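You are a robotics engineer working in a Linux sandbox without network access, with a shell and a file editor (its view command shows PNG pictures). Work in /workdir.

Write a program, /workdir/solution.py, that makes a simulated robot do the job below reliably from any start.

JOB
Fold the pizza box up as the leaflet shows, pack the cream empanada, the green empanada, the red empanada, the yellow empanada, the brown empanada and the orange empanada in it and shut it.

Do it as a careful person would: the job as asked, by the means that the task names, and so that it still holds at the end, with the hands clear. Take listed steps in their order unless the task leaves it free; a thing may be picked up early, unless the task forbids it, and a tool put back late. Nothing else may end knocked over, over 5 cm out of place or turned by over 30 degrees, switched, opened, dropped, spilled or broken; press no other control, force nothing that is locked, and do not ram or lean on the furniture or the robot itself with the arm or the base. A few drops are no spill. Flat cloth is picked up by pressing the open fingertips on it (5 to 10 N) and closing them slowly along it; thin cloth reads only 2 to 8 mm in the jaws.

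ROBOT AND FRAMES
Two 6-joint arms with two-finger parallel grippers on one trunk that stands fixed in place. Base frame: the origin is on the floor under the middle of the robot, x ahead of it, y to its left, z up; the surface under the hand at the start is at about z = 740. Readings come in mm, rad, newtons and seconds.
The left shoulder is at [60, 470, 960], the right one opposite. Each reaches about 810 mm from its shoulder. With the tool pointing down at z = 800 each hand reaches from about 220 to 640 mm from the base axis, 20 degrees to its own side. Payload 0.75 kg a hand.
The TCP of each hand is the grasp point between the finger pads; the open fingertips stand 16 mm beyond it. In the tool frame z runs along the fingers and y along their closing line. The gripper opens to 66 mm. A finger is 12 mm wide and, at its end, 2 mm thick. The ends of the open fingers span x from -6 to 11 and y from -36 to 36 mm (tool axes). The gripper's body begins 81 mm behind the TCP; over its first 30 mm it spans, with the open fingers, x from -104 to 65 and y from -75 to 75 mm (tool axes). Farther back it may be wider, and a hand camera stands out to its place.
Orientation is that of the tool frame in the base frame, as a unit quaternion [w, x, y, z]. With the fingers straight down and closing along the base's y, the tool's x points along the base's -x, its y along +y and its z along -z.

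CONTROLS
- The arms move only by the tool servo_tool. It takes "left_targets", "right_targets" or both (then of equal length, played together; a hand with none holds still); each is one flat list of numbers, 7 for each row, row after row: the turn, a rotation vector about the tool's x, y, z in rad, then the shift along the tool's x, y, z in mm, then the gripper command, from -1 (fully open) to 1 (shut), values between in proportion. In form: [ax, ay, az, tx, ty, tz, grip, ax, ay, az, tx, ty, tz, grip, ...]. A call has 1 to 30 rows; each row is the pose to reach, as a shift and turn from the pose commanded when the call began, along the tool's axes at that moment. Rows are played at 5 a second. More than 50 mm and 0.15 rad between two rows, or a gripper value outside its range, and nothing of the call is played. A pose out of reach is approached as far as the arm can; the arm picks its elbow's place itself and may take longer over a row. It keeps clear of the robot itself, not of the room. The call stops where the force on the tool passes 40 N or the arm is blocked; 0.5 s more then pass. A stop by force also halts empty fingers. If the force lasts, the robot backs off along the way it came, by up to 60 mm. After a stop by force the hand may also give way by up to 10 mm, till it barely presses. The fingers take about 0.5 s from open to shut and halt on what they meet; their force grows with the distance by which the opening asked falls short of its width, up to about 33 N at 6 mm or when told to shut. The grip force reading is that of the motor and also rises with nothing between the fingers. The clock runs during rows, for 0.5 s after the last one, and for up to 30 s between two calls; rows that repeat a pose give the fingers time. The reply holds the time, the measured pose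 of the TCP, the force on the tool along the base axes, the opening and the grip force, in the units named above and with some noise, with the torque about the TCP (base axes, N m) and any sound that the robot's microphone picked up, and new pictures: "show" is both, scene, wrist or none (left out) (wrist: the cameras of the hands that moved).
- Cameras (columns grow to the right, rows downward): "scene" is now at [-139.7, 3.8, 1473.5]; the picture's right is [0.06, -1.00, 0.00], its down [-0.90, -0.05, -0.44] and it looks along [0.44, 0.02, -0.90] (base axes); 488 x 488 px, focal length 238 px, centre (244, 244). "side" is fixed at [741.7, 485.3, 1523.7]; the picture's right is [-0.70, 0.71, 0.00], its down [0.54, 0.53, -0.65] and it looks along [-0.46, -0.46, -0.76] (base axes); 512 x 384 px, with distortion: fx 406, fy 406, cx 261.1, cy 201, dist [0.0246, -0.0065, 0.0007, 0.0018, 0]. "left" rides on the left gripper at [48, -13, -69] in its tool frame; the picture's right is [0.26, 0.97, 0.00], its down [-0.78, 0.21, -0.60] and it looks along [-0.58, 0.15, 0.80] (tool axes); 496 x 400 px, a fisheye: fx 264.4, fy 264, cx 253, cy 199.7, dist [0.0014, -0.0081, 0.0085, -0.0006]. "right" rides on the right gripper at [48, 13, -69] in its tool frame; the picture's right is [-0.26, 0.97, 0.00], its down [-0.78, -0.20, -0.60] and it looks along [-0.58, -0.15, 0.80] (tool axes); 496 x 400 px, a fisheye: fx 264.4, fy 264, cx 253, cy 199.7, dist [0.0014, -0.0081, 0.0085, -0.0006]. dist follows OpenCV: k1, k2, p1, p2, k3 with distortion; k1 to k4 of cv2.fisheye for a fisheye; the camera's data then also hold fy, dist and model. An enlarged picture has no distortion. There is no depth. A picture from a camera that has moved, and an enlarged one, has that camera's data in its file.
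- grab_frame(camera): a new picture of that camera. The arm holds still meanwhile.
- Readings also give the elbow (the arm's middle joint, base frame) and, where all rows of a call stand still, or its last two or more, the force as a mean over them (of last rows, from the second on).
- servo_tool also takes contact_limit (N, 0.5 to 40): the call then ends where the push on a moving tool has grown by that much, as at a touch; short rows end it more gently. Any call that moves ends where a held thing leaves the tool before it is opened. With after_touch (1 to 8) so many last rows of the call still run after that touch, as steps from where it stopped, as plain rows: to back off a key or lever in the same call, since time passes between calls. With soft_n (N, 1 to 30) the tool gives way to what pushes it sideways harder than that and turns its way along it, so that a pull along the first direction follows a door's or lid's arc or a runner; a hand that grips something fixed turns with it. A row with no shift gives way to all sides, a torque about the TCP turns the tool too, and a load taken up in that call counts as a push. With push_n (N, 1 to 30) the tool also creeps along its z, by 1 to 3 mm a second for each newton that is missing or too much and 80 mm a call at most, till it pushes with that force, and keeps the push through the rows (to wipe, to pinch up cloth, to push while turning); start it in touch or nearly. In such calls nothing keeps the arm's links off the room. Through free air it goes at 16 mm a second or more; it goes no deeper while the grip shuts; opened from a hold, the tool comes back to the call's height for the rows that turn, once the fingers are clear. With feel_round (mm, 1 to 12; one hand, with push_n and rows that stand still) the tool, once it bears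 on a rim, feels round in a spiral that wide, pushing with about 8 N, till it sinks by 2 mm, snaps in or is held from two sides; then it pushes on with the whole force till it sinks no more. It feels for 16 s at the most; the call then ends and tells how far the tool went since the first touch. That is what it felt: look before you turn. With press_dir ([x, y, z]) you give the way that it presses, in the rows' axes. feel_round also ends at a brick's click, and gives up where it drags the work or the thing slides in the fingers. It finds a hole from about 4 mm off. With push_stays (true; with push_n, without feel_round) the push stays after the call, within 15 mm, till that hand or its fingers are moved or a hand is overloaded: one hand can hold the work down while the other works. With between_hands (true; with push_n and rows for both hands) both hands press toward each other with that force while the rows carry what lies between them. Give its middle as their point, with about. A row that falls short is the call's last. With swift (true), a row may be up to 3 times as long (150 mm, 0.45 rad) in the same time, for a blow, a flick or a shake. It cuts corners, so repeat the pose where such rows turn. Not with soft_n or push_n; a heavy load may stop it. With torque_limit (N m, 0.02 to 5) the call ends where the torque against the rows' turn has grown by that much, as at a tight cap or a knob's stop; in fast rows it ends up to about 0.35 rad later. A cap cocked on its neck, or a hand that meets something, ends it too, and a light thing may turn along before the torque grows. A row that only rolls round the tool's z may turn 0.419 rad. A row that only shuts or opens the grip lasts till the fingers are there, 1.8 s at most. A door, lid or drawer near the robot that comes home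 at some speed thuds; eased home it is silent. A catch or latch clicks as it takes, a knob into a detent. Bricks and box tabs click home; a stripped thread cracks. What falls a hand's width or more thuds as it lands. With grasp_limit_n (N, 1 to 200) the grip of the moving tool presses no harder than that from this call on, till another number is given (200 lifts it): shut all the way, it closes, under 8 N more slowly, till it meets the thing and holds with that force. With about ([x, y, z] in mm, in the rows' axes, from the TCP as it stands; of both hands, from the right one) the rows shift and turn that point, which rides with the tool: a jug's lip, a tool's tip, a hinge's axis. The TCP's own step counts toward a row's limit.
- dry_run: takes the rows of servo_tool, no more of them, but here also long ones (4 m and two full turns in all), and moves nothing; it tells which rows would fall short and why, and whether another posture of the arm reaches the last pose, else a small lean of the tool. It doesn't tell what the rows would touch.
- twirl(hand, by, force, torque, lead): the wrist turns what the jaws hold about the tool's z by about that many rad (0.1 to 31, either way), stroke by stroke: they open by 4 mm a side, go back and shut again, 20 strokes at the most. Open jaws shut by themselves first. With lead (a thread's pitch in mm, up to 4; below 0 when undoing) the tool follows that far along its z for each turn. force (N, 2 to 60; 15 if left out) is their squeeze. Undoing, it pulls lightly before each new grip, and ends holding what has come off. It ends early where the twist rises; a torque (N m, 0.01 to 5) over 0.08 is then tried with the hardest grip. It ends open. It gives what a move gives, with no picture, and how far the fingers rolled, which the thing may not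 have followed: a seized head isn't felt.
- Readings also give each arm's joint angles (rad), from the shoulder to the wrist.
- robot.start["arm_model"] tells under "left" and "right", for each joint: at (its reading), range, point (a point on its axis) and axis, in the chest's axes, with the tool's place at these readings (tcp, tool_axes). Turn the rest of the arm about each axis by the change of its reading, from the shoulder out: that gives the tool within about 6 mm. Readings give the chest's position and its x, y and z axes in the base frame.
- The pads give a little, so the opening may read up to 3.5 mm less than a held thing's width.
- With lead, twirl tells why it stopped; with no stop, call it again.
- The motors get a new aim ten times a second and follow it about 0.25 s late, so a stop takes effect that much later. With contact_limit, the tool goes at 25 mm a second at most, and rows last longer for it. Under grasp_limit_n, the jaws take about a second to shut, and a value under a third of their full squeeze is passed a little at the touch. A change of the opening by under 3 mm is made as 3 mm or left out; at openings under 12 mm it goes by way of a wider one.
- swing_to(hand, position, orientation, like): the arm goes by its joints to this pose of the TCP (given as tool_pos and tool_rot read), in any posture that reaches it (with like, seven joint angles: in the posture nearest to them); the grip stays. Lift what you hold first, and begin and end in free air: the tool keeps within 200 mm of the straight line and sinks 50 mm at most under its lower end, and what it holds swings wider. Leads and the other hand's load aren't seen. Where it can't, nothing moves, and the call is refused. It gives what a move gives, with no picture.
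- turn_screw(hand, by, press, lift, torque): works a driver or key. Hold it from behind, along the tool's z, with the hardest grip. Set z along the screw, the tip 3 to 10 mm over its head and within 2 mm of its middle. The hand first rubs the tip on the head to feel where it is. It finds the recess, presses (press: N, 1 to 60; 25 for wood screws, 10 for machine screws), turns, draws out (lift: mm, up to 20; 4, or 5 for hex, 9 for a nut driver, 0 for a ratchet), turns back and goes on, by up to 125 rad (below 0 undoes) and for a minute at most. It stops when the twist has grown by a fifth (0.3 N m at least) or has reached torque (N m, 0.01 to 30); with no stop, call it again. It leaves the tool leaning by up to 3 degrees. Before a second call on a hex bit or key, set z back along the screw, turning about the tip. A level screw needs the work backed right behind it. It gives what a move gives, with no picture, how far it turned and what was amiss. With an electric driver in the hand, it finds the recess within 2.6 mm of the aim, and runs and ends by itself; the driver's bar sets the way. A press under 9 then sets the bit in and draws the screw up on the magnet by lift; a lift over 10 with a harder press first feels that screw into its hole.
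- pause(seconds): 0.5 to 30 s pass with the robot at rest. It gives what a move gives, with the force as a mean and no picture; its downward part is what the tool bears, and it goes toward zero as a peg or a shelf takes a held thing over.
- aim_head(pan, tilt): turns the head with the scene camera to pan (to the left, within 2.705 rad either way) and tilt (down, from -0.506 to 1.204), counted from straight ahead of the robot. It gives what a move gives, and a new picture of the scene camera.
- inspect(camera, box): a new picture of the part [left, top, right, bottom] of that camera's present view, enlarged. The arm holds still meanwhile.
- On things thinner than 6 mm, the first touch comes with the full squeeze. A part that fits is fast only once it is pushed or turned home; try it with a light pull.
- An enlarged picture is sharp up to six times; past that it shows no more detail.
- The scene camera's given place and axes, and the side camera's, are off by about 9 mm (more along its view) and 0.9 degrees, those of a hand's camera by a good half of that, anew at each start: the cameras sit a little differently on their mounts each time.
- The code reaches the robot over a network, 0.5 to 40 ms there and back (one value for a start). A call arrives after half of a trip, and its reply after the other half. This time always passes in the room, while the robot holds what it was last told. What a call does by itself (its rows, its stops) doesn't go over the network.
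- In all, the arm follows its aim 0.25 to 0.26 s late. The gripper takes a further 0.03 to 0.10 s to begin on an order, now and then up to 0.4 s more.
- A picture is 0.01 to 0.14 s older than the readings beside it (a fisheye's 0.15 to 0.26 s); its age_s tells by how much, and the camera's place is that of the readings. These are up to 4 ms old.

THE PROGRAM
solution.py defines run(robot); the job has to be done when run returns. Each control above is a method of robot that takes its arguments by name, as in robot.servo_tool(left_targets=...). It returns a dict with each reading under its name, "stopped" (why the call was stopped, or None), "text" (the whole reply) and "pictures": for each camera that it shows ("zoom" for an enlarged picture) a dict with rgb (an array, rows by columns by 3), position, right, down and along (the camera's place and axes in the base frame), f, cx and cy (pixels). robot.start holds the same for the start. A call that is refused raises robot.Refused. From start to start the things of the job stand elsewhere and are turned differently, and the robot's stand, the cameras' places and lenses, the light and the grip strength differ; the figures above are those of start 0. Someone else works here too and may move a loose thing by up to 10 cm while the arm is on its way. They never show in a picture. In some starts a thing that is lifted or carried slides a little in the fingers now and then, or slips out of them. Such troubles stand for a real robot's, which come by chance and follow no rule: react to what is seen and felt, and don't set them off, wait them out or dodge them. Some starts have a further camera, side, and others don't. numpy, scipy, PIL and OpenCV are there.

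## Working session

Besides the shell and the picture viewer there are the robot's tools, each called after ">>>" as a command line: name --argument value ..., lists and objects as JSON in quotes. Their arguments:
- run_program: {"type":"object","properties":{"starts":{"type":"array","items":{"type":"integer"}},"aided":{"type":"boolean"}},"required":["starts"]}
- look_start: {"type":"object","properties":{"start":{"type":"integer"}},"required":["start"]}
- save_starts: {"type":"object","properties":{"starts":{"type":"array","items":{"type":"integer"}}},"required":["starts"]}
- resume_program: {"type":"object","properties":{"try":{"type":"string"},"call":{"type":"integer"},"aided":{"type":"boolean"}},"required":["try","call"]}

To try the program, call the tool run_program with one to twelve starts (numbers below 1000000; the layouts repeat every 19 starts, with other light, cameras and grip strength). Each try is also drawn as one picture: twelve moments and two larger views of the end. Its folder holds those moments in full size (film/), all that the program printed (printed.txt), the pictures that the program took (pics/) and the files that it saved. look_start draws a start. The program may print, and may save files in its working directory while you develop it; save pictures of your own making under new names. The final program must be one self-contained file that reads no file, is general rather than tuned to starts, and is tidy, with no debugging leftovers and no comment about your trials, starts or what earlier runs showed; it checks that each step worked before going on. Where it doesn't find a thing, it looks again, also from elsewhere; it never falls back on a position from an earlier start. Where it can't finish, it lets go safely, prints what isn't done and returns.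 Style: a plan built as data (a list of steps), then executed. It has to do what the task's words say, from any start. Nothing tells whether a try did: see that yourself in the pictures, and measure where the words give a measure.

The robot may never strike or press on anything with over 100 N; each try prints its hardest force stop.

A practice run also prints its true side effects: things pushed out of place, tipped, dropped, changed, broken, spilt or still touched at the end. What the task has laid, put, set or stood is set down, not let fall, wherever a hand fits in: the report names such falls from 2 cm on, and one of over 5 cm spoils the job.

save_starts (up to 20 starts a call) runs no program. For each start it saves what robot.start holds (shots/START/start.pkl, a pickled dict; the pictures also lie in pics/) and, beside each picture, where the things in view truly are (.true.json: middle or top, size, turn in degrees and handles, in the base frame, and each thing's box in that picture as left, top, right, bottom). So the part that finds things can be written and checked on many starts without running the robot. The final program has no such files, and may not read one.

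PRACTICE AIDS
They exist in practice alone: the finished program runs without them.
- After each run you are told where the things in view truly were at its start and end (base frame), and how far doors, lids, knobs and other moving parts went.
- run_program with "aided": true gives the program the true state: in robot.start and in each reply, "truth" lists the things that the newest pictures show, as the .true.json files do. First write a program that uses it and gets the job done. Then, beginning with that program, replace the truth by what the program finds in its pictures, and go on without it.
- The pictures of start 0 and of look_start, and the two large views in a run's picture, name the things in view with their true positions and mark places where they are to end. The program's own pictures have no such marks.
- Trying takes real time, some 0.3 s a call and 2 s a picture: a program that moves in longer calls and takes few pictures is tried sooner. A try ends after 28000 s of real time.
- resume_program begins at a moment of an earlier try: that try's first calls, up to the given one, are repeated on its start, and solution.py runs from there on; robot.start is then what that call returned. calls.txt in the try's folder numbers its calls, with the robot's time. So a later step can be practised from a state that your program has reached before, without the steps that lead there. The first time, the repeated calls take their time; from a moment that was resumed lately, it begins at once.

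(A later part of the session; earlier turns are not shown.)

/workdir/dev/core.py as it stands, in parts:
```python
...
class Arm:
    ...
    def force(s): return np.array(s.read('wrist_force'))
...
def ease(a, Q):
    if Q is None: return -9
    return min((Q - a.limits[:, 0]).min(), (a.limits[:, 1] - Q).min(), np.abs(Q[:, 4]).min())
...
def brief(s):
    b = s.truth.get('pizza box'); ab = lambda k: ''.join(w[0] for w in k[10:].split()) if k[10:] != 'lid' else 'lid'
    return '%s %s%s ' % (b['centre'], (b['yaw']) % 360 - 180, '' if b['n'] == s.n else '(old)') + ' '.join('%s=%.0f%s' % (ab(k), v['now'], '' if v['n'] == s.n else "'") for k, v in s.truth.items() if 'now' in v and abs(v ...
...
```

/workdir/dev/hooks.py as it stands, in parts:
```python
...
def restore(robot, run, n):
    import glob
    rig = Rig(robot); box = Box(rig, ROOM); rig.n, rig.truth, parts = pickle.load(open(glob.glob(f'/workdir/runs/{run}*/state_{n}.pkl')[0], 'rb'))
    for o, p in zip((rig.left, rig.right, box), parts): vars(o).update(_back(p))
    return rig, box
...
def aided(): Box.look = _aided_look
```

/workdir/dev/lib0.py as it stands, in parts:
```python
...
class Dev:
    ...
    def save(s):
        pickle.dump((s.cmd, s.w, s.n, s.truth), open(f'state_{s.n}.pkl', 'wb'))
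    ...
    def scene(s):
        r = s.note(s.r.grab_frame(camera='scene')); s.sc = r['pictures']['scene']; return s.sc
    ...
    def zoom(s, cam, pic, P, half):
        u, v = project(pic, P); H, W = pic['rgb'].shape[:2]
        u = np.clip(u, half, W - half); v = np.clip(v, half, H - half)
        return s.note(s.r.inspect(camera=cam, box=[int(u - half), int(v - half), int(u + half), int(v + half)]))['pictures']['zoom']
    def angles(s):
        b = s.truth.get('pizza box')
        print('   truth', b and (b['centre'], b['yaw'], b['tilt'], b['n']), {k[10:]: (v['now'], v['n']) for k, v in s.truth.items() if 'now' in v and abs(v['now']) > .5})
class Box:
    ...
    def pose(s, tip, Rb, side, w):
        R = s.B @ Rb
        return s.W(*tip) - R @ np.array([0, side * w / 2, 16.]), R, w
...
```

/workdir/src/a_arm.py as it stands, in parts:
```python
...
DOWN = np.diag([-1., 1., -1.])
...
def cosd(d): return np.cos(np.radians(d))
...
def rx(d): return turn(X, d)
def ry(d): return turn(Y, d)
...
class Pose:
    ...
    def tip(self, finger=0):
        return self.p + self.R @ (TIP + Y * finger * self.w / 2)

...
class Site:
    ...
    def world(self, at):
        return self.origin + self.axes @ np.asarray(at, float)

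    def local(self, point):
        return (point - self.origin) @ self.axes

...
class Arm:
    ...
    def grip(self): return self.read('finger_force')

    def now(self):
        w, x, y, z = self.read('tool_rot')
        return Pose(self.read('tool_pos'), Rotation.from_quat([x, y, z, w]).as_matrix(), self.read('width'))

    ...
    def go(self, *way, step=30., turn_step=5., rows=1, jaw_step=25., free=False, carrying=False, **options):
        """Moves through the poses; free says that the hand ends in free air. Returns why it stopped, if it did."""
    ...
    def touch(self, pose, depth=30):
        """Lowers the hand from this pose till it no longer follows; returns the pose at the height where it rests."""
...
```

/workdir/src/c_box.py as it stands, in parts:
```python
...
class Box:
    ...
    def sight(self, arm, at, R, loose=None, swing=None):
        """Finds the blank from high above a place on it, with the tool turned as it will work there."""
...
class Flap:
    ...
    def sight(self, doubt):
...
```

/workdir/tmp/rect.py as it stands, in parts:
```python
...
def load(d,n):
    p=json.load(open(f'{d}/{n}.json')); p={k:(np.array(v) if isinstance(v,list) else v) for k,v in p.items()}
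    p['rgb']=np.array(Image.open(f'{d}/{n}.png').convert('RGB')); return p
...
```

```bash
cd /workdir; cat dev/hooks.py dev/t8.py dev/t9.py dev/mk.sh dev/m.py dev/off.py dev/fits.py; ls runs/078_start4 runs/076_start4 | head -80; ls start0 start0/pics shots | head -50; du -sh runs
```

```text
# ---- development hooks
import pickle, os, time
np.set_printoptions(precision=1, suppress=True, linewidth=190)
TRUE = {'far side': 'left side', 'near side': 'right side', 'far wing': 'left lid wing', 'near wing': 'right lid wing', 'flap': 'lid flap', 'front': 'front wall', 'top': 'wall top', 'inner': 'inner wall', 'back': 'back wall', 'lid': 'lid',
        'far front ear': 'left front ear', 'near front ear': 'right front ear', 'far back ear': 'left back ear', 'near back ear': 'right back ear'}
_init, _call, _fit = Rig.__init__, Rig.call, fit_blank
def _note(s, r):
    s.n += 1
    if s.n:
        for l in r['text'].split('\n'):
            if not l.startswith(('time:', 'left_', 'right_', 'chest', 'head pan', 'right joints allow', 'left joints allow', 'stops so far', 'a new picture')) and 'right_tool_pos' in r and l.strip(): print(f'  [{s.n}]', l[:130])
    for t in r.get('truth') or []: s.truth[t['name']] = dict(t, n=s.n)
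    if r.get('truth'): s.things = r['truth']
    return r
def _rig_init(s, robot):
    global RIG
    if 'arm_model' not in robot.start: robot.start['arm_model'] = pickle.load(open('/workdir/shots/0/start.pkl', 'rb'))['arm_model']
    RIG = s; s.n = -1; s.truth = {}; s.fits = []; _note(s, robot.start); _init(s, robot)
Rig.__init__ = _rig_init
Rig.call = lambda s, tool, **k: _note(s, _call(s, tool, **k))
def _true(s, name):
    t = s.truth.get('pizza box ' + TRUE[name]); return None if t is None else '%.0f%s' % (t['now'], '' if t['n'] == s.n else "'")
Rig.true = _true
def truesite(s):
    b = s.truth['pizza box']; return Site(vec(*b['centre'][:2], 743), rz(b['yaw'] - 180))
def brief(s):
    b = s.truth.get('pizza box'); out = '' if b is None else '%s %s%s ' % ([int(v) for v in b['centre']], int(b['yaw'] % 360 - 180), '' if b['n'] == s.n else '(old)')
    return out + ' '.join('%s=%s' % (''.join(w[0] for w in k.split()) if ' ' in k else k, s.true(k)) for k in TRUE if s.true(k) and abs(float(s.true(k).strip("'"))) > 2)
def fit_blank(view, *a):
    r = _fit(view, *a); pickle.dump((view.camera, view.p, a, r, RIG.truth), open(f'fit_{RIG.n}.pkl', 'wb'))
    if r is None or r['match'].mean() < .38: print('  [%d] weak fit' % RIG.n, r and (len(r['seen']), round(r['match'].mean(), 2)))
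    return r
def _plain(v):
    if isinstance(v, (Pose, Site)): return ('#', type(v).__name__, {k: _plain(x) for k, x in vars(v).items()})
    if isinstance(v, (list, tuple)): return type(v)(_plain(x) for x in v)
    if isinstance(v, dict): return {k: _plain(x) for k, x in v.items()}
    return v
def _back(v):
    if isinstance(v, tuple) and len(v) == 3 and isinstance(v[0], str) and v[0] == '#':
        o = object.__new__(globals()[v[1]]); vars(o).update(_back(v[2])); return o
    if isinstance(v, (list, tuple)): return type(v)(_back(x) for x in v)
    if isinstance(v, dict): return {k: _back(x) for k, x in v.items()}
    return v
def save(rig, box, tag=''):
    pickle.dump((rig.n, rig.truth, [_plain({k: v for k, v in vars(o).items() if k != 'rig'}) for o in (rig.left, rig.right, box)]), open(f'state_{rig.n}.pkl', 'wb')); print('SAVED', rig.n, tag, brief(rig))
def restore(robot, run, n):
    import glob
    rig = Rig(robot); box = Box(rig, ROOM); rig.n, rig.truth, parts = pickle.load(open(glob.glob(f'/workdir/runs/{run}*/state_{n}.pkl')[0], 'rb'))
    for o, p in zip((rig.left, rig.right, box), parts): vars(o).update(_back(p))
    return rig, box
def scene(rig, pan=-.5, tilt=1.1): rig.call('aim_head', pan=pan, tilt=tilt); return brief(rig)
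def zoom(rig, p, size=70, cam='scene'):
    v = View(rig.call('grab_frame', camera=cam)['pictures'][cam]); u = v.pixels(np.array(p, float))
    rig.call('inspect', camera=cam, box=[int(u[0] - size), int(u[1] - size), int(u[0] + size), int(u[1] + size)])
_look = Box.look
def _aided_look(s, arm, *a, **k):
    view = arm.view(); r = s.rig; s.prior = (dict(s.angles), s.site)
    if 'pizza box' in r.truth:
        t = truesite(r); last = getattr(s, 'lasttrue', None)
        if last is not None: s.site = Site(t.world(last.local(s.lastsite.origin)), t.axes @ last.axes.T @ s.lastsite.axes, s.site.tilt)
        s.lasttrue = t
    def true_angles(): return {n: r.truth['pizza box ' + m]['now'] for n, m in TRUE.items() if 'pizza box ' + m in r.truth}
    s.angles.update(true_angles()); arm.view = lambda: view
    try: ok = _look(s, arm, *a, **k)
    finally: del arm.view
    s.angles.update(true_angles()); s.lastsite = s.site; return ok
def aided(): Box.look = _aided_look
def begin(robot):
    rig=Rig(robot); box=Box(rig,truesite(rig)); a=rig.right
    for arm in (rig.left,a): arm.mount,q=mount_error(View(robot.start['pictures'][arm.name]),arm.now())
    rig.left.swing(ROOM.pose((330,400,1030),DOWN,66))
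    box.sight(a,(0,0),DOWN,swing=a.ease([box.site.pose((0,0,150),DOWN,66)])[1]); print('twist',box.twists,box.site.origin,brief(rig))
    return rig,box
def run(robot):
    aided(); rig,box=begin(robot)
    for name,want,end in (('far side',72,143),('near side',72,143)):
        t=time.time()
        try:
            box.slide_to(405,-250,near=18); Flap(box,name).fold(want,end)
        except Stuck as e: print('STUCK',e)
        save(rig,box,name+' %.0fs'%(time.time()-t))
    box.slide_to(405,-240,near=18); save(rig,box,'slid')
    for names,at in ((('far front ear','far back ear'),(-45,185)),(('near back ear','near front ear'),(45,185))):
        box.hold(at); print('left',rig.left.now().tip(),rig.left.force())
        for name in names:
            try:
                e=Ear(box,name); print('ease',e.ease,e.roll); e.fold(75)
            except Stuck as e: print('STUCK',e)
            save(rig,box,name); print('left',rig.left.now().tip(),rig.left.force())
        box.release()
    print(scene(rig)); save(rig,box,'end')
def tr(rig): return ' '.join(str(rig.true(k)) for k in ('front','top','inner','far front ear','near front ear','far side','near side'))+' '+brief(rig)[:19]
def run(robot):
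    aided(); rig,box=restore(robot,'076_start4',626); a,l=rig.right,rig.left; ls=box.site
    rs=Site(ls.origin-vec(.5,3.4,7.5),ls.axes,box.tilts['right'])
    def PR(x,s,z,w,F=0,lean=0,jaw=None,finger=-1): return rs.pose((x,106.6+s,z),rx(lean)@DOWN,w,finger,(0,0,-F),jaw=jaw)
    def PL(s,z,lam,w,sig=0,F=(0,0,0)): return ls.pose((-58,106.6+s,z),ry(-sig)@rx(-lam)@DOWN,w,1,F)
    ks=55*cosd(box.angles['front'])
    l.go(PL(ks+30,90,50,66),PL(ks+30,26,50,66),free=True,grasp_limit_n=200)
    for p in ((13,30,50,66,0,(0,-6,0)),(13,26,42,52,8,(0,-6,-3)),(11,18,32,42,20,(0,-2,-12))):
        st=l.go(PL(*p),step=4,jaw_step=4,turn_step=3,show='scene'); print(p[:4],'|',tr(rig),'| tip',ls.local(l.now().tip(1)),'w%.0f g%.0f'%(l.now().w,l.grip()),l.force())
    a.go(PR(-25,-110,4,10,lean=20),PR(55,-90,80,66,lean=10),PR(55,-30,70,66),free=True); print(scene(rig)); save(rig,box,'held')
    zoom(rig,box.site.world((0,100,20)),50)
    for p in ((-30,40,60,8),(-30,32,42,12)):
        st=a.go(PR(55,*p),step=4,jaw_step=4,show='scene'); print(p,'|',tr(rig),'| tip',rs.local(a.now().tip(-1)),'w%.0f g%.0f'%(a.now().w,a.grip()),a.force())
    l.go(PL(14,28,38,60,15),PL(50,70,45,66,10),PL(120,150,45,66),free=True)
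    for p in ((-30,26,34,12),(-26,18,27,10),(-19,13,18,6),(-12,9,10,4,0,0)):
        st=a.go(PR(55,*p),step=3,jaw_step=4,show='scene'); print(p,'|',tr(rig),'| tip',rs.local(a.now().tip(-1)),'w%.0f g%.0f'%(a.now().w,a.grip()),a.force())
    zoom(rig,box.site.world((0,100,20)),50); save(rig,box,'squeezed')
    a.go(PR(55,-27,9,40),PR(55,-27,90,40),jaw_step=5,free=True)
    print(scene(rig)); zoom(rig,box.site.world((0,100,20)),50); save(rig,box,'end')
#!/bin/sh
cd /workdir; cat src/[a-y]_*.py dev/hooks.py "$@" > solution.py; python3 -m py_compile solution.py
#!/usr/bin/env python3
"""m.py RUN [cols] name name ... -> tmp/m.png montage"""
import sys,glob,os,numpy as np
from PIL import Image,ImageDraw
a=sys.argv[1:]
run=sorted(glob.glob(f'/workdir/runs/{a[0]}*'))[-1] if a[0]!='last' else sorted(glob.glob('/workdir/runs/*'))[-1]
cols=int(a[1]); S=int(a[2]); fs=[]
allp=sorted(glob.glob(f'{run}/pics/*.png'),key=lambda f:int(os.path.basename(f).split('_')[0]))
for n in a[3:]:
    if ':' in n:
        k,lo,hi=n.split(':'); fs+=[f for f in allp if k in os.path.basename(f)][int(lo) if lo else None:int(hi) if hi else None]; continue
    fs+=sorted(glob.glob(f'{run}/pics/{n}*.png')) or sorted(glob.glob(f'{run}/{n}'))
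rows=(len(fs)+cols-1)//cols
M=Image.new('RGB',(cols*S,rows*S))
for i,f in enumerate(fs):
    im=Image.open(f).convert('RGB'); k=S/max(im.size); im=im.resize((int(im.width*k),int(im.height*k)),Image.LANCZOS)
    ImageDraw.Draw(im).text((3,3),os.path.basename(f)[:-4],fill=(255,0,255))
    M.paste(im,((i%cols)*S,(i//cols)*S))
M.save('/workdir/tmp/m.png'); print(run,len(fs))
import sys,json,glob,re,pickle,time
for f in ('a_arm','b_see'): exec(open(f'/workdir/src/{f}.py').read())
np.set_printoptions(precision=1, suppress=True, linewidth=170)
from PIL import Image
def q2r(q): return Rotation.from_quat([q[1], q[2], q[3], q[0]]).as_matrix()
def load(f):
    p=json.load(open(f[:-4]+'.json')); p['rgb']=np.array(Image.open(f).convert('RGB')); return p
def overlay(v,r,k=1,tag=''):
    im=cv2.resize(v.rgb,None,fx=k,fy=k,interpolation=cv2.INTER_CUBIC); mid,run,_=folded_pieces(panel_frames(r['angles']))
    for i,q in zip(r['seen'],r['match']):
        a,b=(v.pixels(r['c']+np.array([mid[i]-run[i]*.25,mid[i]+run[i]*.25])@r['B'].T)+.5)*k-.5
        cv2.line(im,tuple((a*16).astype(int)),tuple((b*16).astype(int)),(0,90,255) if q>.2 else (255,0,0),1,cv2.LINE_AA,4)
    cv2.putText(im,tag,(5,18),0,.55,(255,0,255),1); return im
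def montage(ims,cols,f='/workdir/tmp/m.png'):
    h=max(i.shape[0] for i in ims); w=max(i.shape[1] for i in ims); M=np.zeros(((len(ims)+cols-1)//cols*h,cols*w,3),np.uint8)
    for n,i in enumerate(ims): M[n//cols*h:n//cols*h+i.shape[0],n%cols*w:n%cols*w+i.shape[1]]=i
    Image.fromarray(M).save(f)
def things(s):
    seen={}
    for cam in ('scene','right','left','side'):
        try: T=json.load(open(f'/workdir/shots/{s}/pics/000_{cam}.true.json'))
        except: continue
        for t in (T if isinstance(T,list) else T['things']): seen[t['name']+(str(t['centre']) if t['name']=='empanada' else '')]=t
    return seen
def truebox(s):
    t=things(s)['pizza box']; return vec(*t['centre'][:2],743),rz(t['yaw']-180)
def start(s): return pickle.load(open(f'/workdir/shots/{s}/start.pkl','rb'))
exec(open('/workdir/dev/off.py').read())
run=sorted(glob.glob(f'/workdir/runs/{sys.argv[1]}*'))[-1]; ims=[]
for n in sys.argv[2:]:
    cam,p,a,r,T=pickle.load(open(f'{run}/fit_{n}.pkl','rb')); v=View(cam); v.p=p; r=fit_blank(v,*a)
    ims.append(overlay(v,r,1,n+' %.2f '%r['match'].mean()+' '.join('%.0f'%r['angles'][k] for k in a[5])))
montage(ims,3)
runs/076_start4:
calls.txt
film.png
fit_608.pkl
fit_613.pkl
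fit_616.pkl
fit_626.pkl
printed.txt
solution.py
state_613.pkl
state_626.pkl
state_635.pkl
state_648.pkl

runs/078_start4:
calls.txt
film.png
printed.txt
solution.py
state_632.pkl
state_643.pkl
state_647.pkl
shots:
0
1
10
11
12
13
14
15
16
17
18
2
3
4
5
6
7
8
9

start0:
pics

start0/pics:
000_left.json
000_left.png
000_right.json
000_right.png
000_scene.json
000_scene.png
000_side.json
000_side.png
324M	runs
```

View /workdir/start0/pics/000_scene.png

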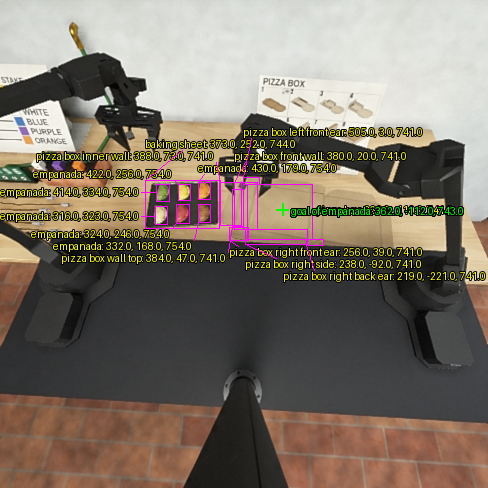

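```bash
cd /workdir; ls -la pics tmp | head -70; ls runs | head -30; cat runs/078_start4/printed.txt
```

```text
pics:
total 8
drwxr-xr-x  2 agent agent 4096 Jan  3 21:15 .
drwxr-xr-x 10 agent agent 4096 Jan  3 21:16 ..

tmp:
total 35640
drwxr-xr-x  2 agent agent     4096 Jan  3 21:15 .
drwxr-xr-x 10 agent agent     4096 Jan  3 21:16 ..
-rw-r--r--  1 agent agent  2057910 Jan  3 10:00 a.png
-rw-r--r--  1 agent agent  1967660 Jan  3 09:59 all0.png
-rw-r--r--  1 agent agent  1829076 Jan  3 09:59 all1.png
-rw-r--r--  1 agent agent 21216128 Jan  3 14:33 avg.npy
-rw-r--r--  1 agent agent  2284678 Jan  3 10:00 b.png
-rw-r--r--  1 agent agent    58341 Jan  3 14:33 e1.pkl
-rw-r--r--  1 agent agent      565 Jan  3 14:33 e1.py
-rw-r--r--  1 agent agent      965 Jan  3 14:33 e2.py
-rw-r--r--  1 agent agent      796 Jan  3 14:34 e3.py
-rw-r--r--  1 agent agent     1371 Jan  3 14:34 e4.py
-rw-r--r--  1 agent agent      937 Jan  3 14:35 e5.py
-rw-r--r--  1 agent agent     1006 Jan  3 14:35 e6.py
-rw-r--r--  1 agent agent      785 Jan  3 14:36 e7.py
-rw-r--r--  1 agent agent     1518 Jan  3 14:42 e8.py
-rw-r--r--  1 agent agent      769 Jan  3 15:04 e9.py
-rw-r--r--  1 agent agent     1023 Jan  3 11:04 f2.py
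-rw-r--r--  1 agent agent      920 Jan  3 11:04 f3.py
-rw-r--r--  1 agent agent     1329 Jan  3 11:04 f4.py
-rw-r--r--  1 agent agent     1106 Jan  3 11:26 k1.py
-rw-r--r--  1 agent agent      488 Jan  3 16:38 k2.py
-rw-r--r--  1 agent agent  1676440 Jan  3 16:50 m.png
-rw-r--r--  1 agent agent  1250242 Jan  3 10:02 r_010_zoom.png
-rw-r--r--  1 agent agent  1281475 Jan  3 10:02 r_011_zoom.png
-rw-r--r--  1 agent agent     1343 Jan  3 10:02 rect.py
-rw-r--r--  1 agent agent  2776220 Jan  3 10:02 top.png
-rw-r--r--  1 agent agent     1043 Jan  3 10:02 topview.py
-rw-r--r--  1 agent agent     2623 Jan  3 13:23 vo.py
002_start18
003_start18
004_start18
005_start18
006_start18
007_start18
008_start18
009_start18
010_start18
011_start18
012_start0
013_start0
014_start0
015_start0
016_start0
017_start18
018_start0
019_start0
020_start0
021_start0
022_start0
023_start18
024_start18
025_start18
026_start18
026_start37
027_start18
028_start18
029_start18
030_start18
(13, 30, 50, 66) | 82 4 72 76' 97 73 66 [391, -234, 741] 2  | tip [-64.5 115.4  35.3] w66 g0 [-3.4  8.2  3. ]
(13, 26, 42, 52) | 86 4 71 76' 101 73 67 [390, -235, 741] 2  | tip [-65.5 111.6  34. ] w52 g1 [-2.8  6.3  4.1]
(11, 18, 32, 42) | 94 5 72 76' 116 75 71 [390, -235, 741] 2  | tip [-68.7 105.2  34.4] w45 g8 [-3.1  5.7 17.7]
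[390, -235, 741] 2 fs=76 ns=72 front=94 top=5 inner=75 ffe=107 nfe=118 fbe=69' nbe=72
SAVED 632 held [390, -235, 741] 2 fs=76 ns=72 front=94 top=5 inner=75 ffe=107 nfe=118 fbe=69' nbe=72
(-30, 40, 60, 8) | 94 5 81 108 121 78 76 [390, -235, 741] 2  | tip [54.9 74.8 55.9] w61 g4 [-8.1 -5.2 28.7]
(-30, 32, 42, 12) | 94 6 84 108 123 79 78 [392, -234, 741] 3  | tip [55.6 76.4 53.3] w43 g4 [-6.1 -4.1 31.6]
(-30, 26, 34, 12) | 93 9 84 108 124 80 81 [394, -231, 741] 3  | tip [57.9 79.3 51.3] w36 g3 [-8.9 -6.4 35.3]
  [639] stopped in row 3 (right hand): the force on the tool passed its limit at 42 N (the readings are from after the stop); the commande
(-26, 18, 27, 10) | 93 9 84 108 124 80 81 [396, -233, 741] 3  | tip [58.7 77.7 51.6] w44 g0 [2.1 3.2 2.5]
(-19, 13, 18, 6) | 92 8 88 99 122 80 82 [401, -229, 741] 2  | tip [65.7 91.7 51.7] w24 g14 [-11.7 -10.   32. ]
(-12, 9, 10, 4, 0, 0) | 92 7 90 99 122 80 83 [404, -227, 741] 1  | tip [68.1 94.  51. ] w24 g23 [-12.1  -9.3  33. ]
SAVED 643 squeezed [404, -227, 741] 1 fs=80 ns=83 front=92 top=7 inner=90 ffe=98 nfe=122 fbe=69 nbe=72'
[399, -234, 742] 2 fs=77 ns=77 front=54 top=6 inner=85 ffe=78 nfe=80 fbe=69 nbe=72'
SAVED 647 end [399, -234, 742] 2 fs=77 ns=77 front=54 top=6 inner=85 ffe=78 nfe=80 fbe=69 nbe=72'
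```

View /workdir/runs/078_start4/film.png

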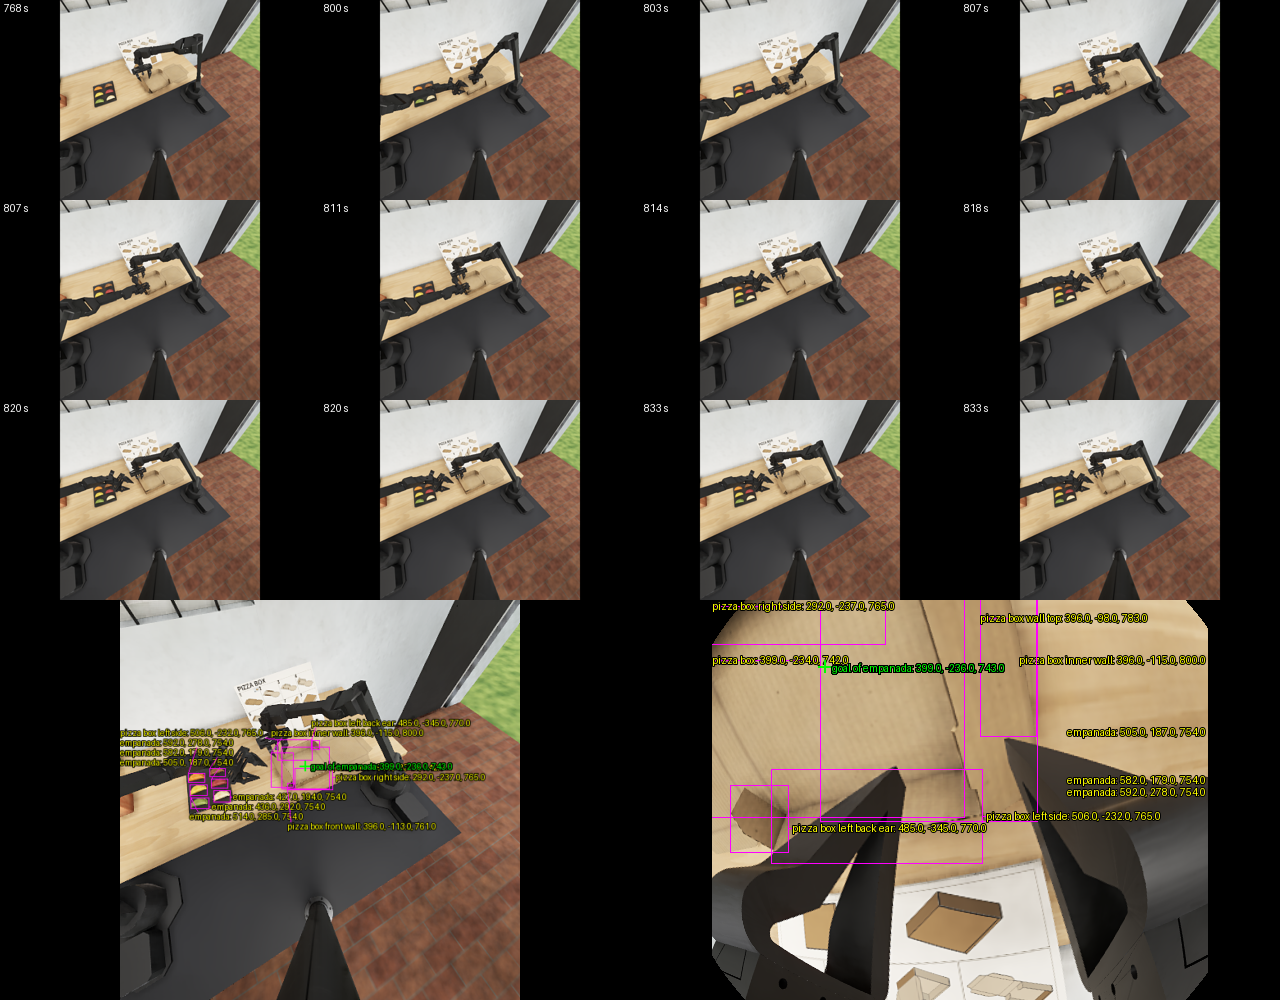

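```bash
cd /workdir; python3 -c "
from PIL import Image
for f in ('a','b','r_010_zoom','r_011_zoom'):
    print(f, Image.open(f'tmp/{f}.png').size)
im=Image.open('tmp/b.png'); im.thumbnail((1300,1300)); im.save('tmp/m.png')"; find runs -name '*.png' | grep -v film.png | head
```

```text
a (1464, 1464)
b (1464, 1464)
r_010_zoom (1480, 1400)
r_011_zoom (1480, 1400)
```

View /workdir/tmp/m.png

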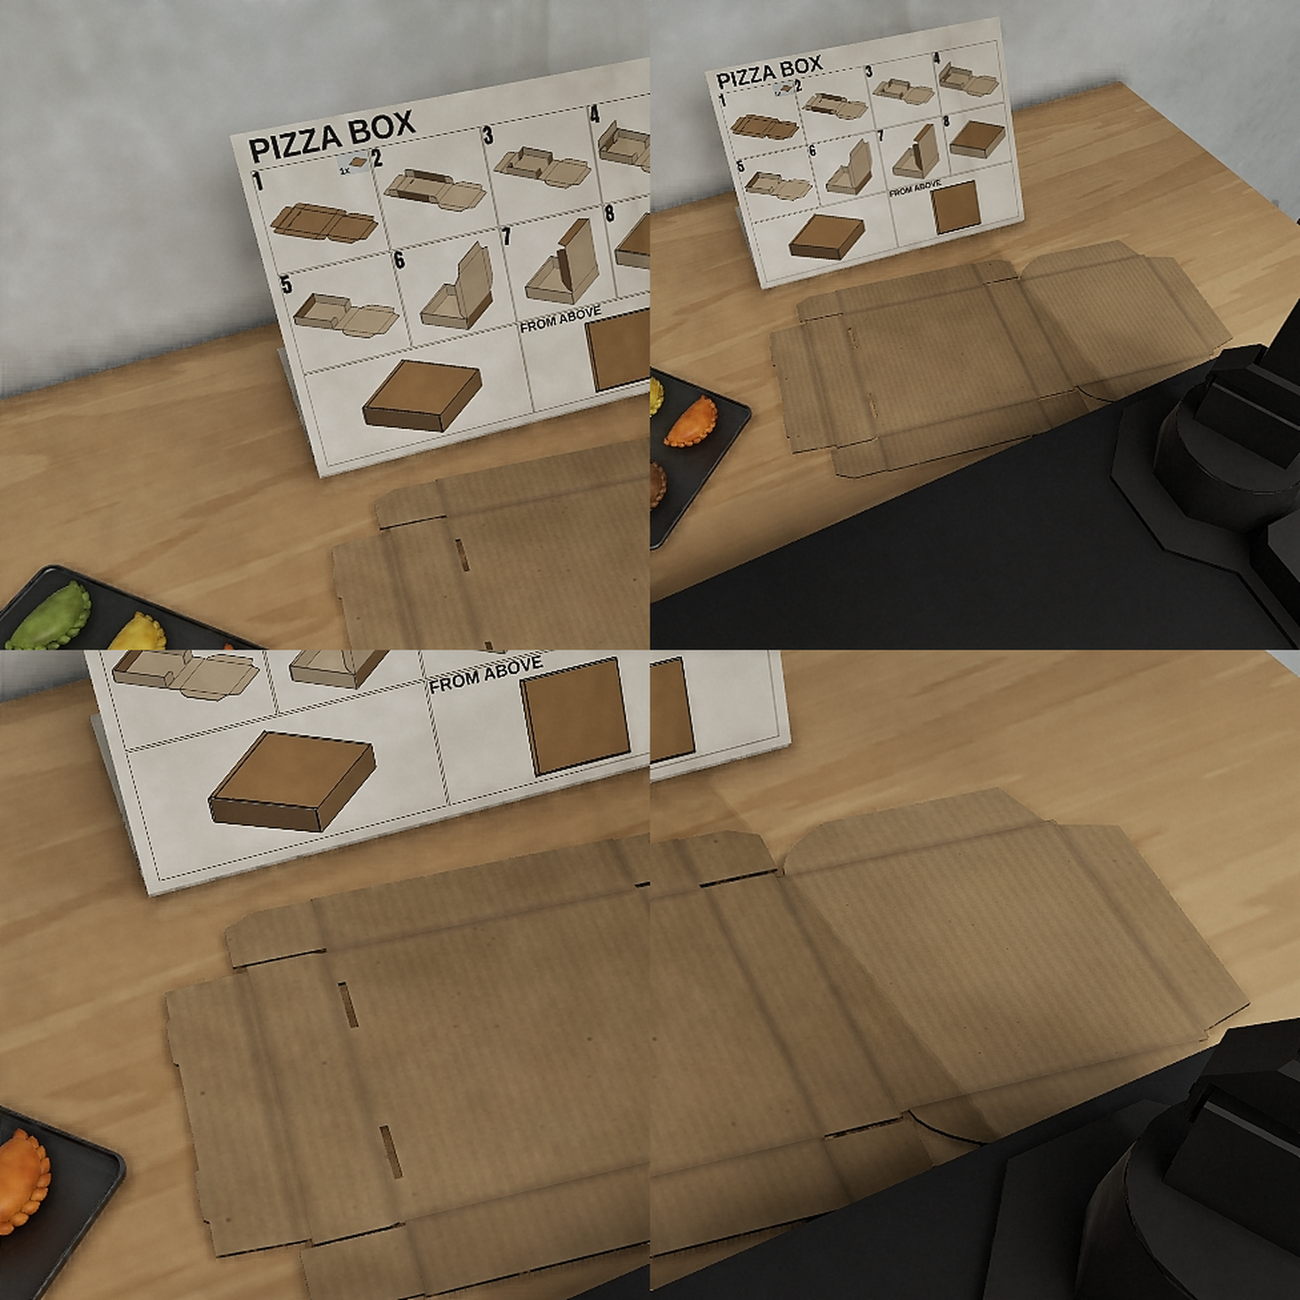

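```bash
cd /workdir; sed -n '/^def aided/,$p' runs/076_start4/solution.py; cat runs/076_start4/printed.txt; python3 -c "
import json
T=json.load(open('shots/4/pics/000_scene.true.json'))
for t in (T if isinstance(T,list) else T['things']): print(t)
" | cut -c1-330; tail -3 runs/078_start4/calls.txt | cut -c1-200
```

```text
def aided(): Box.look = _aided_look
def tr(rig): return ' '.join(str(rig.true(k)) for k in ('front','top','inner','far front ear','near front ear','far side','near side'))+' '+brief(rig)[:20]
def run(robot):
    aided(); rig,box=restore(robot,'075_start4',604); a,l=rig.right,rig.left
    box.slide_to(390,-235,near=15); save(rig,box,'slid')
    box.sight(a,(0,60),DOWN); rs=box.site
    def PR(x,s,z,w,F=0,lean=0,jaw=None,finger=-1): return rs.pose((x,106.6+s,z),rx(lean)@DOWN,w,finger,(0,0,-F),jaw=jaw)
    a.go(PR(-25,-110,60,10,lean=20),PR(-25,-110,20,10,lean=20),free=True,grasp_limit_n=200); a.go(a.touch(PR(-25,-110,8,10,25,lean=20))); print('anchor',a.force())
    R=rx(-45)@DOWN; box.sight(l,(-60,140),R,swing=l.ease([box.site.pose((-60,140,170),R,66)])[1]); ls=box.site; print(ls.origin-rs.origin,box.twists)
    save(rig,box,'anchored')
    def PL(s,z,lam,w,sig=0,F=(0,0,0)): return ls.pose((-65,106.6+s,z),ry(-sig)@rx(-lam)@DOWN,w,1,F)
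    ks=55*cosd(box.angles['front'])
    l.go(PL(ks+30,90,50,66),PL(ks+30,26,50,66),free=True,grasp_limit_n=200)
    for p in ((20,28,50,66,0,(0,-4,0)),(1,33,50,66,0,(0,-11,0)),(1,28,42,52,8,(0,-9,-3)),(1,20,32,38,20,(0,-4,-12))):
        st=l.go(PL(*p),step=4,jaw_step=4,turn_step=3,show='both'); print(p,'|',tr(rig),'| tip',ls.local(l.now().tip(1)),'w%.0f g%.0f'%(l.now().w,l.grip()),l.force())
    zoom(rig,box.site.world((0,100,20)),50)
    a.go(PR(-25,-110,4,10,lean=20),PR(55,-90,80,66,lean=10),PR(55,-38,70,66),free=True); print(scene(rig)); save(rig,box,'held')
    zoom(rig,box.site.world((0,100,20)),50)
    for p in ((-38,32,60,6),(-36,24,42,12)):
        st=a.go(PR(55,*p),step=4,jaw_step=4,show='both'); print(p,'|',tr(rig),'| tip',rs.local(a.now().tip(-1)),'w%.0f g%.0f'%(a.now().w,a.grip()),a.force())
    l.go(PL(8,28,38,60,15),PL(50,70,45,66,10),PL(120,150,45,66),free=True)
    for p in ((-36,24,38,12),(-28,15,28,10),(-19,11,18,6),(-12,9,10,4,0,0)):
        st=a.go(PR(55,*p),step=3,jaw_step=4,show='both'); print(p,'|',tr(rig),'| tip',rs.local(a.now().tip(-1)),'w%.0f g%.0f'%(a.now().w,a.grip()),a.force())
    a.go(PR(55,-27,9,40),PR(55,-27,90,40),jaw_step=5,free=True)
    print(scene(rig)); zoom(rig,box.site.world((0,100,20)),50); save(rig,box,'end')
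SAVED 613 slid [387, -235, 742] 2 fs=74' ns=66 front=47' top=4' inner=70' ffe=76' nfe=80' fbe=69 nbe=72
anchor [ 4.9  4.8 10.4]
[0.5 3.4 7.5] {'right': np.float64(2.890890590138564), 'left': np.float64(5.0802705890218)}
SAVED 626 anchored [391, -233, 741] 2 fs=74 ns=66 front=46 top=4' inner=70 ffe=76' nfe=80 fbe=69 nbe=72
(20, 28, 50, 66, 0, (0, -4, 0)) | 68 5 75 76' 80 73 66 [391, -233, 741] 2 f | tip [-69.7 124.3  30.3] w66 g0 [-2.7  7.5  1.3]
(1, 33, 50, 66, 0, (0, -11, 0)) | 95 3 68 76' 114 74 68 [390, -238, 741] 3 f | tip [-75.2 101.2  36.3] w66 g0 [-2.2 12.4  2.2]
(1, 28, 42, 52, 8, (0, -9, -3)) | 96 3 68 76' 116 72 70 [390, -239, 741] 4 f | tip [-78.1  97.7  32.8] w52 g1 [-2.9  9.9  5.2]
(1, 20, 32, 38, 20, (0, -4, -12)) | 98 4 70 76' 120 71 72 [390, -239, 741] 4 f | tip [-80.5  95.7  34.3] w43 g13 [-4.8  9.6 19.2]
[391, -239, 741] 4 fs=72 ns=73 front=98 top=4 inner=73 ffe=123 nfe=122 fbe=69' nbe=72
SAVED 635 held [391, -239, 741] 4 fs=72 ns=73 front=98 top=4 inner=73 ffe=123 nfe=122 fbe=69' nbe=72
  [638] stopped in row 10 (right hand): the force on the tool passed its limit at 45 N (the readings are from after the stop); the command
(-38, 32, 60, 6) | 97 7 74 125 124 74 74 [392, -239, 741] 4 f | tip [56.  68.1 57.1] w60 g0 [0.9 1.1 3.5]
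  [639] stopped in row 9 (right hand): the force on the tool passed its limit at 40 N (the readings are from after the stop); the commande
(-36, 24, 42, 12) | 96 7 76 126 125 76 76 [398, -238, 741] 6 f | tip [59.5 72.6 55.1] w42 g0 [0.7 0.8 3.9]
(-36, 24, 38, 12) | 96 8 79 127 126 78 78 [399, -237, 741] 6 f | tip [60.4 73.2 53.2] w40 g3 [-8.1 -6.6 33.4]
(-28, 15, 28, 10) | 95 8 80 127 126 78 78 [405, -228, 741] 5 f | tip [68.3 84.5 53. ] w30 g6 [-11.4 -10.2  34.1]
(-19, 11, 18, 6) | 95 8 81 127 126 79 79 [406, -226, 741] 4 f | tip [69.9 93.4 52.6] w23 g12 [-10.8 -10.9  32.9]
(-12, 9, 10, 4, 0, 0) | 93 8 84 126 125 80 80 [406, -226, 741] 4 f | tip [ 69.8 109.   53. ] w9 g24 [-5.2 -4.6 34.5]
[397, -242, 742] 5 fs=77 ns=77 front=56 top=6 inner=85 ffe=79 nfe=80 fbe=69 nbe=72'
SAVED 648 end [397, -242, 742] 5 fs=77 ns=77 front=56 top=6 inner=85 ffe=79 nfe=80 fbe=69 nbe=72'
{'name': 'pizza box', 'centre': [359.0, -200.0, 741.0], 'size': [203.0, 213.0, 3.0], 'yaw': 179.0, 'tilt': 0, 'foot_top_z': [740.0, 743.0], 'box': [248, 270, 307, 316]}
{'name': 'empanada', 'centre': [427.0, 194.0, 754.0], 'size': [76.0, 41.0, 21.0], 'yaw': -91.0, 'tilt': 0, 'foot_top_z': [744.0, 765.0], 'box': [172, 280, 190, 289]}
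{'name': 'pizza box inside', 'top': [359.0, -201.0, 743.0], 'size': [176.0, 176.0], 'yaw': 179.0}
{'name': 'empanada', 'centre': [436.0, 292.0, 754.0], 'size': [76.0, 41.0, 21.0], 'yaw': -101.0, 'tilt': 0, 'foot_top_z': [744.0, 765.0], 'box': [148, 280, 166, 289]}
{'name': 'empanada', 'centre': [505.0, 187.0, 754.0], 'size': [76.0, 41.0, 21.0], 'yaw': -98.0, 'tilt': 0, 'foot_top_z': [744.0, 765.0], 'box': [176, 266, 193, 274]}
{'name': 'empanada', 'centre': [514.0, 285.0, 754.0], 'size': [76.0, 41.0, 21.0], 'yaw': -88.0, 'tilt': 0, 'foot_top_z': [744.0, 765.0], 'box': [154, 266, 171, 275]}
{'name': 'empanada', 'centre': [582.0, 179.0, 754.0], 'size': [76.0, 41.0, 21.0], 'yaw': -90.0, 'tilt': 0, 'foot_top_z': [744.0, 765.0], 'box': [179, 254, 196, 261]}
{'name': 'empanada', 'centre': [592.0, 278.0, 754.0], 'size': [76.0, 41.0, 21.0], 'yaw': -99.0, 'tilt': 0, 'foot_top_z': [744.0, 765.0], 'box': [158, 254, 175, 261]}
{'name': 'baking sheet', 'centre': [508.0, 236.0, 744.0], 'size': [200.0, 260.0, 8.0], 'yaw': -95.0, 'tilt': 0, 'foot_top_z': [740.0, 748.0], 'box': [143, 250, 200, 296]}
{'name': 'pizza box front wall', 'centre': [360.0, -69.0, 741.0], 'moves': 'turns', 'axis': [1.0, -0.01, 0.0], 'pivot': [360.0, -93.0, 741.0], 'now': -0.0, 'shut_open': [90.0, 0.0], 'box': [237, 273, 253, 317]}
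{'name': 'pizza box wall top', 'centre': [360.0, -42.0, 741.0], 'moves': 'turns', 'axis': [1.0, -0.01, 0.0], 'pivot': [360.0, -45.0, 741.0], 'now': 0.0, 'shut_open': [90.0, 0.0], 'box': [236, 275, 241, 316]}
{'name': 'pizza box inner wall', 'centre': [360.0, -15.0, 741.0], 'handles': [[360.0, 1.0, 741.0]], 'moves': 'turns', 'axis': [1.0, -0.01, 0.0], 'pivot': [360.0, -38.0, 741.0], 'now': 0.0, 'shut_open': [90.0, 0.0], 'box': [225, 275, 239, 317]}
{'name': 'pizza box right front ear', 'centre': [234.0, -66.0, 741.0], 'handles': [[239.0, -43.0, 741.0]], 'moves': 'turns', 'axis': [1.0, -0.01, 0.0], 'pivot': [233.0, -95.0, 741.0], 'now': -0.0, 'shut_open': [90.0, 0.0], 'box': [239, 316, 256, 327]}
{'name': 'pizza box left front ear', 'centre': [485.0, -69.0, 741.0], 'handles': [[476.0, -46.0, 741.0]], 'moves': 'turns', 'axis': [1.0, -0.01, 0.0], 'pivot': [486.0, -98.0, 741.0], 'now': -0.0, 'shut_open': [90.0, 0.0], 'box': [235, 266, 248, 274]}
{'name': 'pizza box right side', 'centre': [233.0, -199.0, 741.0], 'moves': 'turns', 'axis': [0.01, 1.0, 0.0], 'pivot': [257.0, -199.0, 741.0], 'now': 0.0, 'shut_open': [90.0, 0.0], 'box': [254, 311, 310, 325]}
{'name': 'pizza box left side', 'centre': [484.0, -201.0, 741.0], 'moves': 'turns', 'axis': [-0.01, -1.0, 0.0], 'pivot': [460.0, -201.0, 741.0], 'now': 0.0, 'shut_open': [90.0, 0.0], 'box': [247, 262, 293, 273]}
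645 833.1 s aim_head
646 833.1 s grab_frame
647 833.1 s inspect
```

```bash
cd /workdir; cat > dev/t10.py <<'EOF'
def tr(rig): return ' '.join(str(rig.true(k)) for k in ('front','top','inner','far front ear','near front ear','far side','near side'))+' '+brief(rig)[:19]
def tv(rig,k): return float(rig.true(k).strip("'"))
def run(robot):
    aided(); rig,box=restore(robot,'078_start4',647); a,l=rig.right,rig.left
    box.sight(a,(0,60),DOWN); rs=box.rs=box.site
    def PR(x,s,z,w,F=0,lean=0,jaw=None,finger=-1): return rs.pose((x,106.6+s,z),rx(lean)@DOWN,w,finger,(0,0,-F),jaw=jaw)
    a.go(PR(-25,-110,60,10,lean=20),PR(-25,-110,20,10,lean=20),free=True,grasp_limit_n=200); a.go(a.touch(PR(-25,-110,8,10,25,lean=20))); print('anchor',a.force(),rs.local(a.now().tip(-1)))
    R=rx(-40)@DOWN; box.sight(l,(-60,140),R,swing=l.ease([box.site.pose((-60,140,170),R,66)])[1]); ls=box.site; print(ls.origin-rs.origin,box.twists)
    save(rig,box,'anchored')
    def PL(s,z,lam,w,sig=0,F=(0,0,0)): return ls.pose((-55,106.6+s,z),ry(-sig)@rx(-lam)@DOWN,w,1,F)
    def GL(*p):
        l.go(PL(*p),step=4,jaw_step=4,turn_step=3,show='both'); print(np.array(p[:4]),'|',tr(rig),'| tips',ls.local(l.now().tip(1))-Y*106.6,ls.local(l.now().tip(-1))-Y*106.6,'w%.0f g%.0f'%(l.now().w,l.grip()),l.force())
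    ks=55*cosd(box.angles['front'])
    l.go(PL(ks+30,90,40,66,20),PL(ks+30,30,40,66,20),free=True,grasp_limit_n=200)
    s=16
    for z,lam,w in ((32,40,66),(28,37,60),(25,35,54),(22,35,49),(19,35,46),(15,35,46)):
        GL(s,z,lam,w,20,(0,-5,0)); s+=np.clip((tv(rig,'front')-84)*.6,-5,5)
    zoom(rig,box.site.world((0,100,20)),50); save(rig,box,'pressed')
    a.go(PR(-25,-110,4,10,lean=20),PR(55,-90,80,66,lean=10),PR(55,-32,70,66),free=True); print(scene(rig)); save(rig,box,'held')
    ds=0
    for i,F in enumerate((0,0,10,20,25,25,25,25,25,25)):
        z=rs.local(a.now().tip(-1))[2]-(7 if F==0 else 1)
        s=5-np.sqrt(max(38**2-(55-z)**2,12**2))+ds
        if z<22: break
        st=a.go(PR(55,s,z,12-s,F),step=3,jaw_step=4,rows=3,show='both'); print('%.0f %.0f %d'%(s,z,F),'|',tr(rig),'| tip',rs.local(a.now().tip(-1))-Y*106.6,'w%.0f g%.0f'%(a.now().w,a.grip()),a.force())
        if F: ds+=np.clip((tv(rig,'front')-85)*.6,-3,3)
        if i==2: l.go(PL(22,28,38,60,20),PL(50,70,45,66,10),PL(120,150,45,66),free=True)
    zoom(rig,box.site.world((0,100,20)),50); save(rig,box,'down')
EOF
sh dev/mk.sh dev/t10.py
```

```text
(no output)
```

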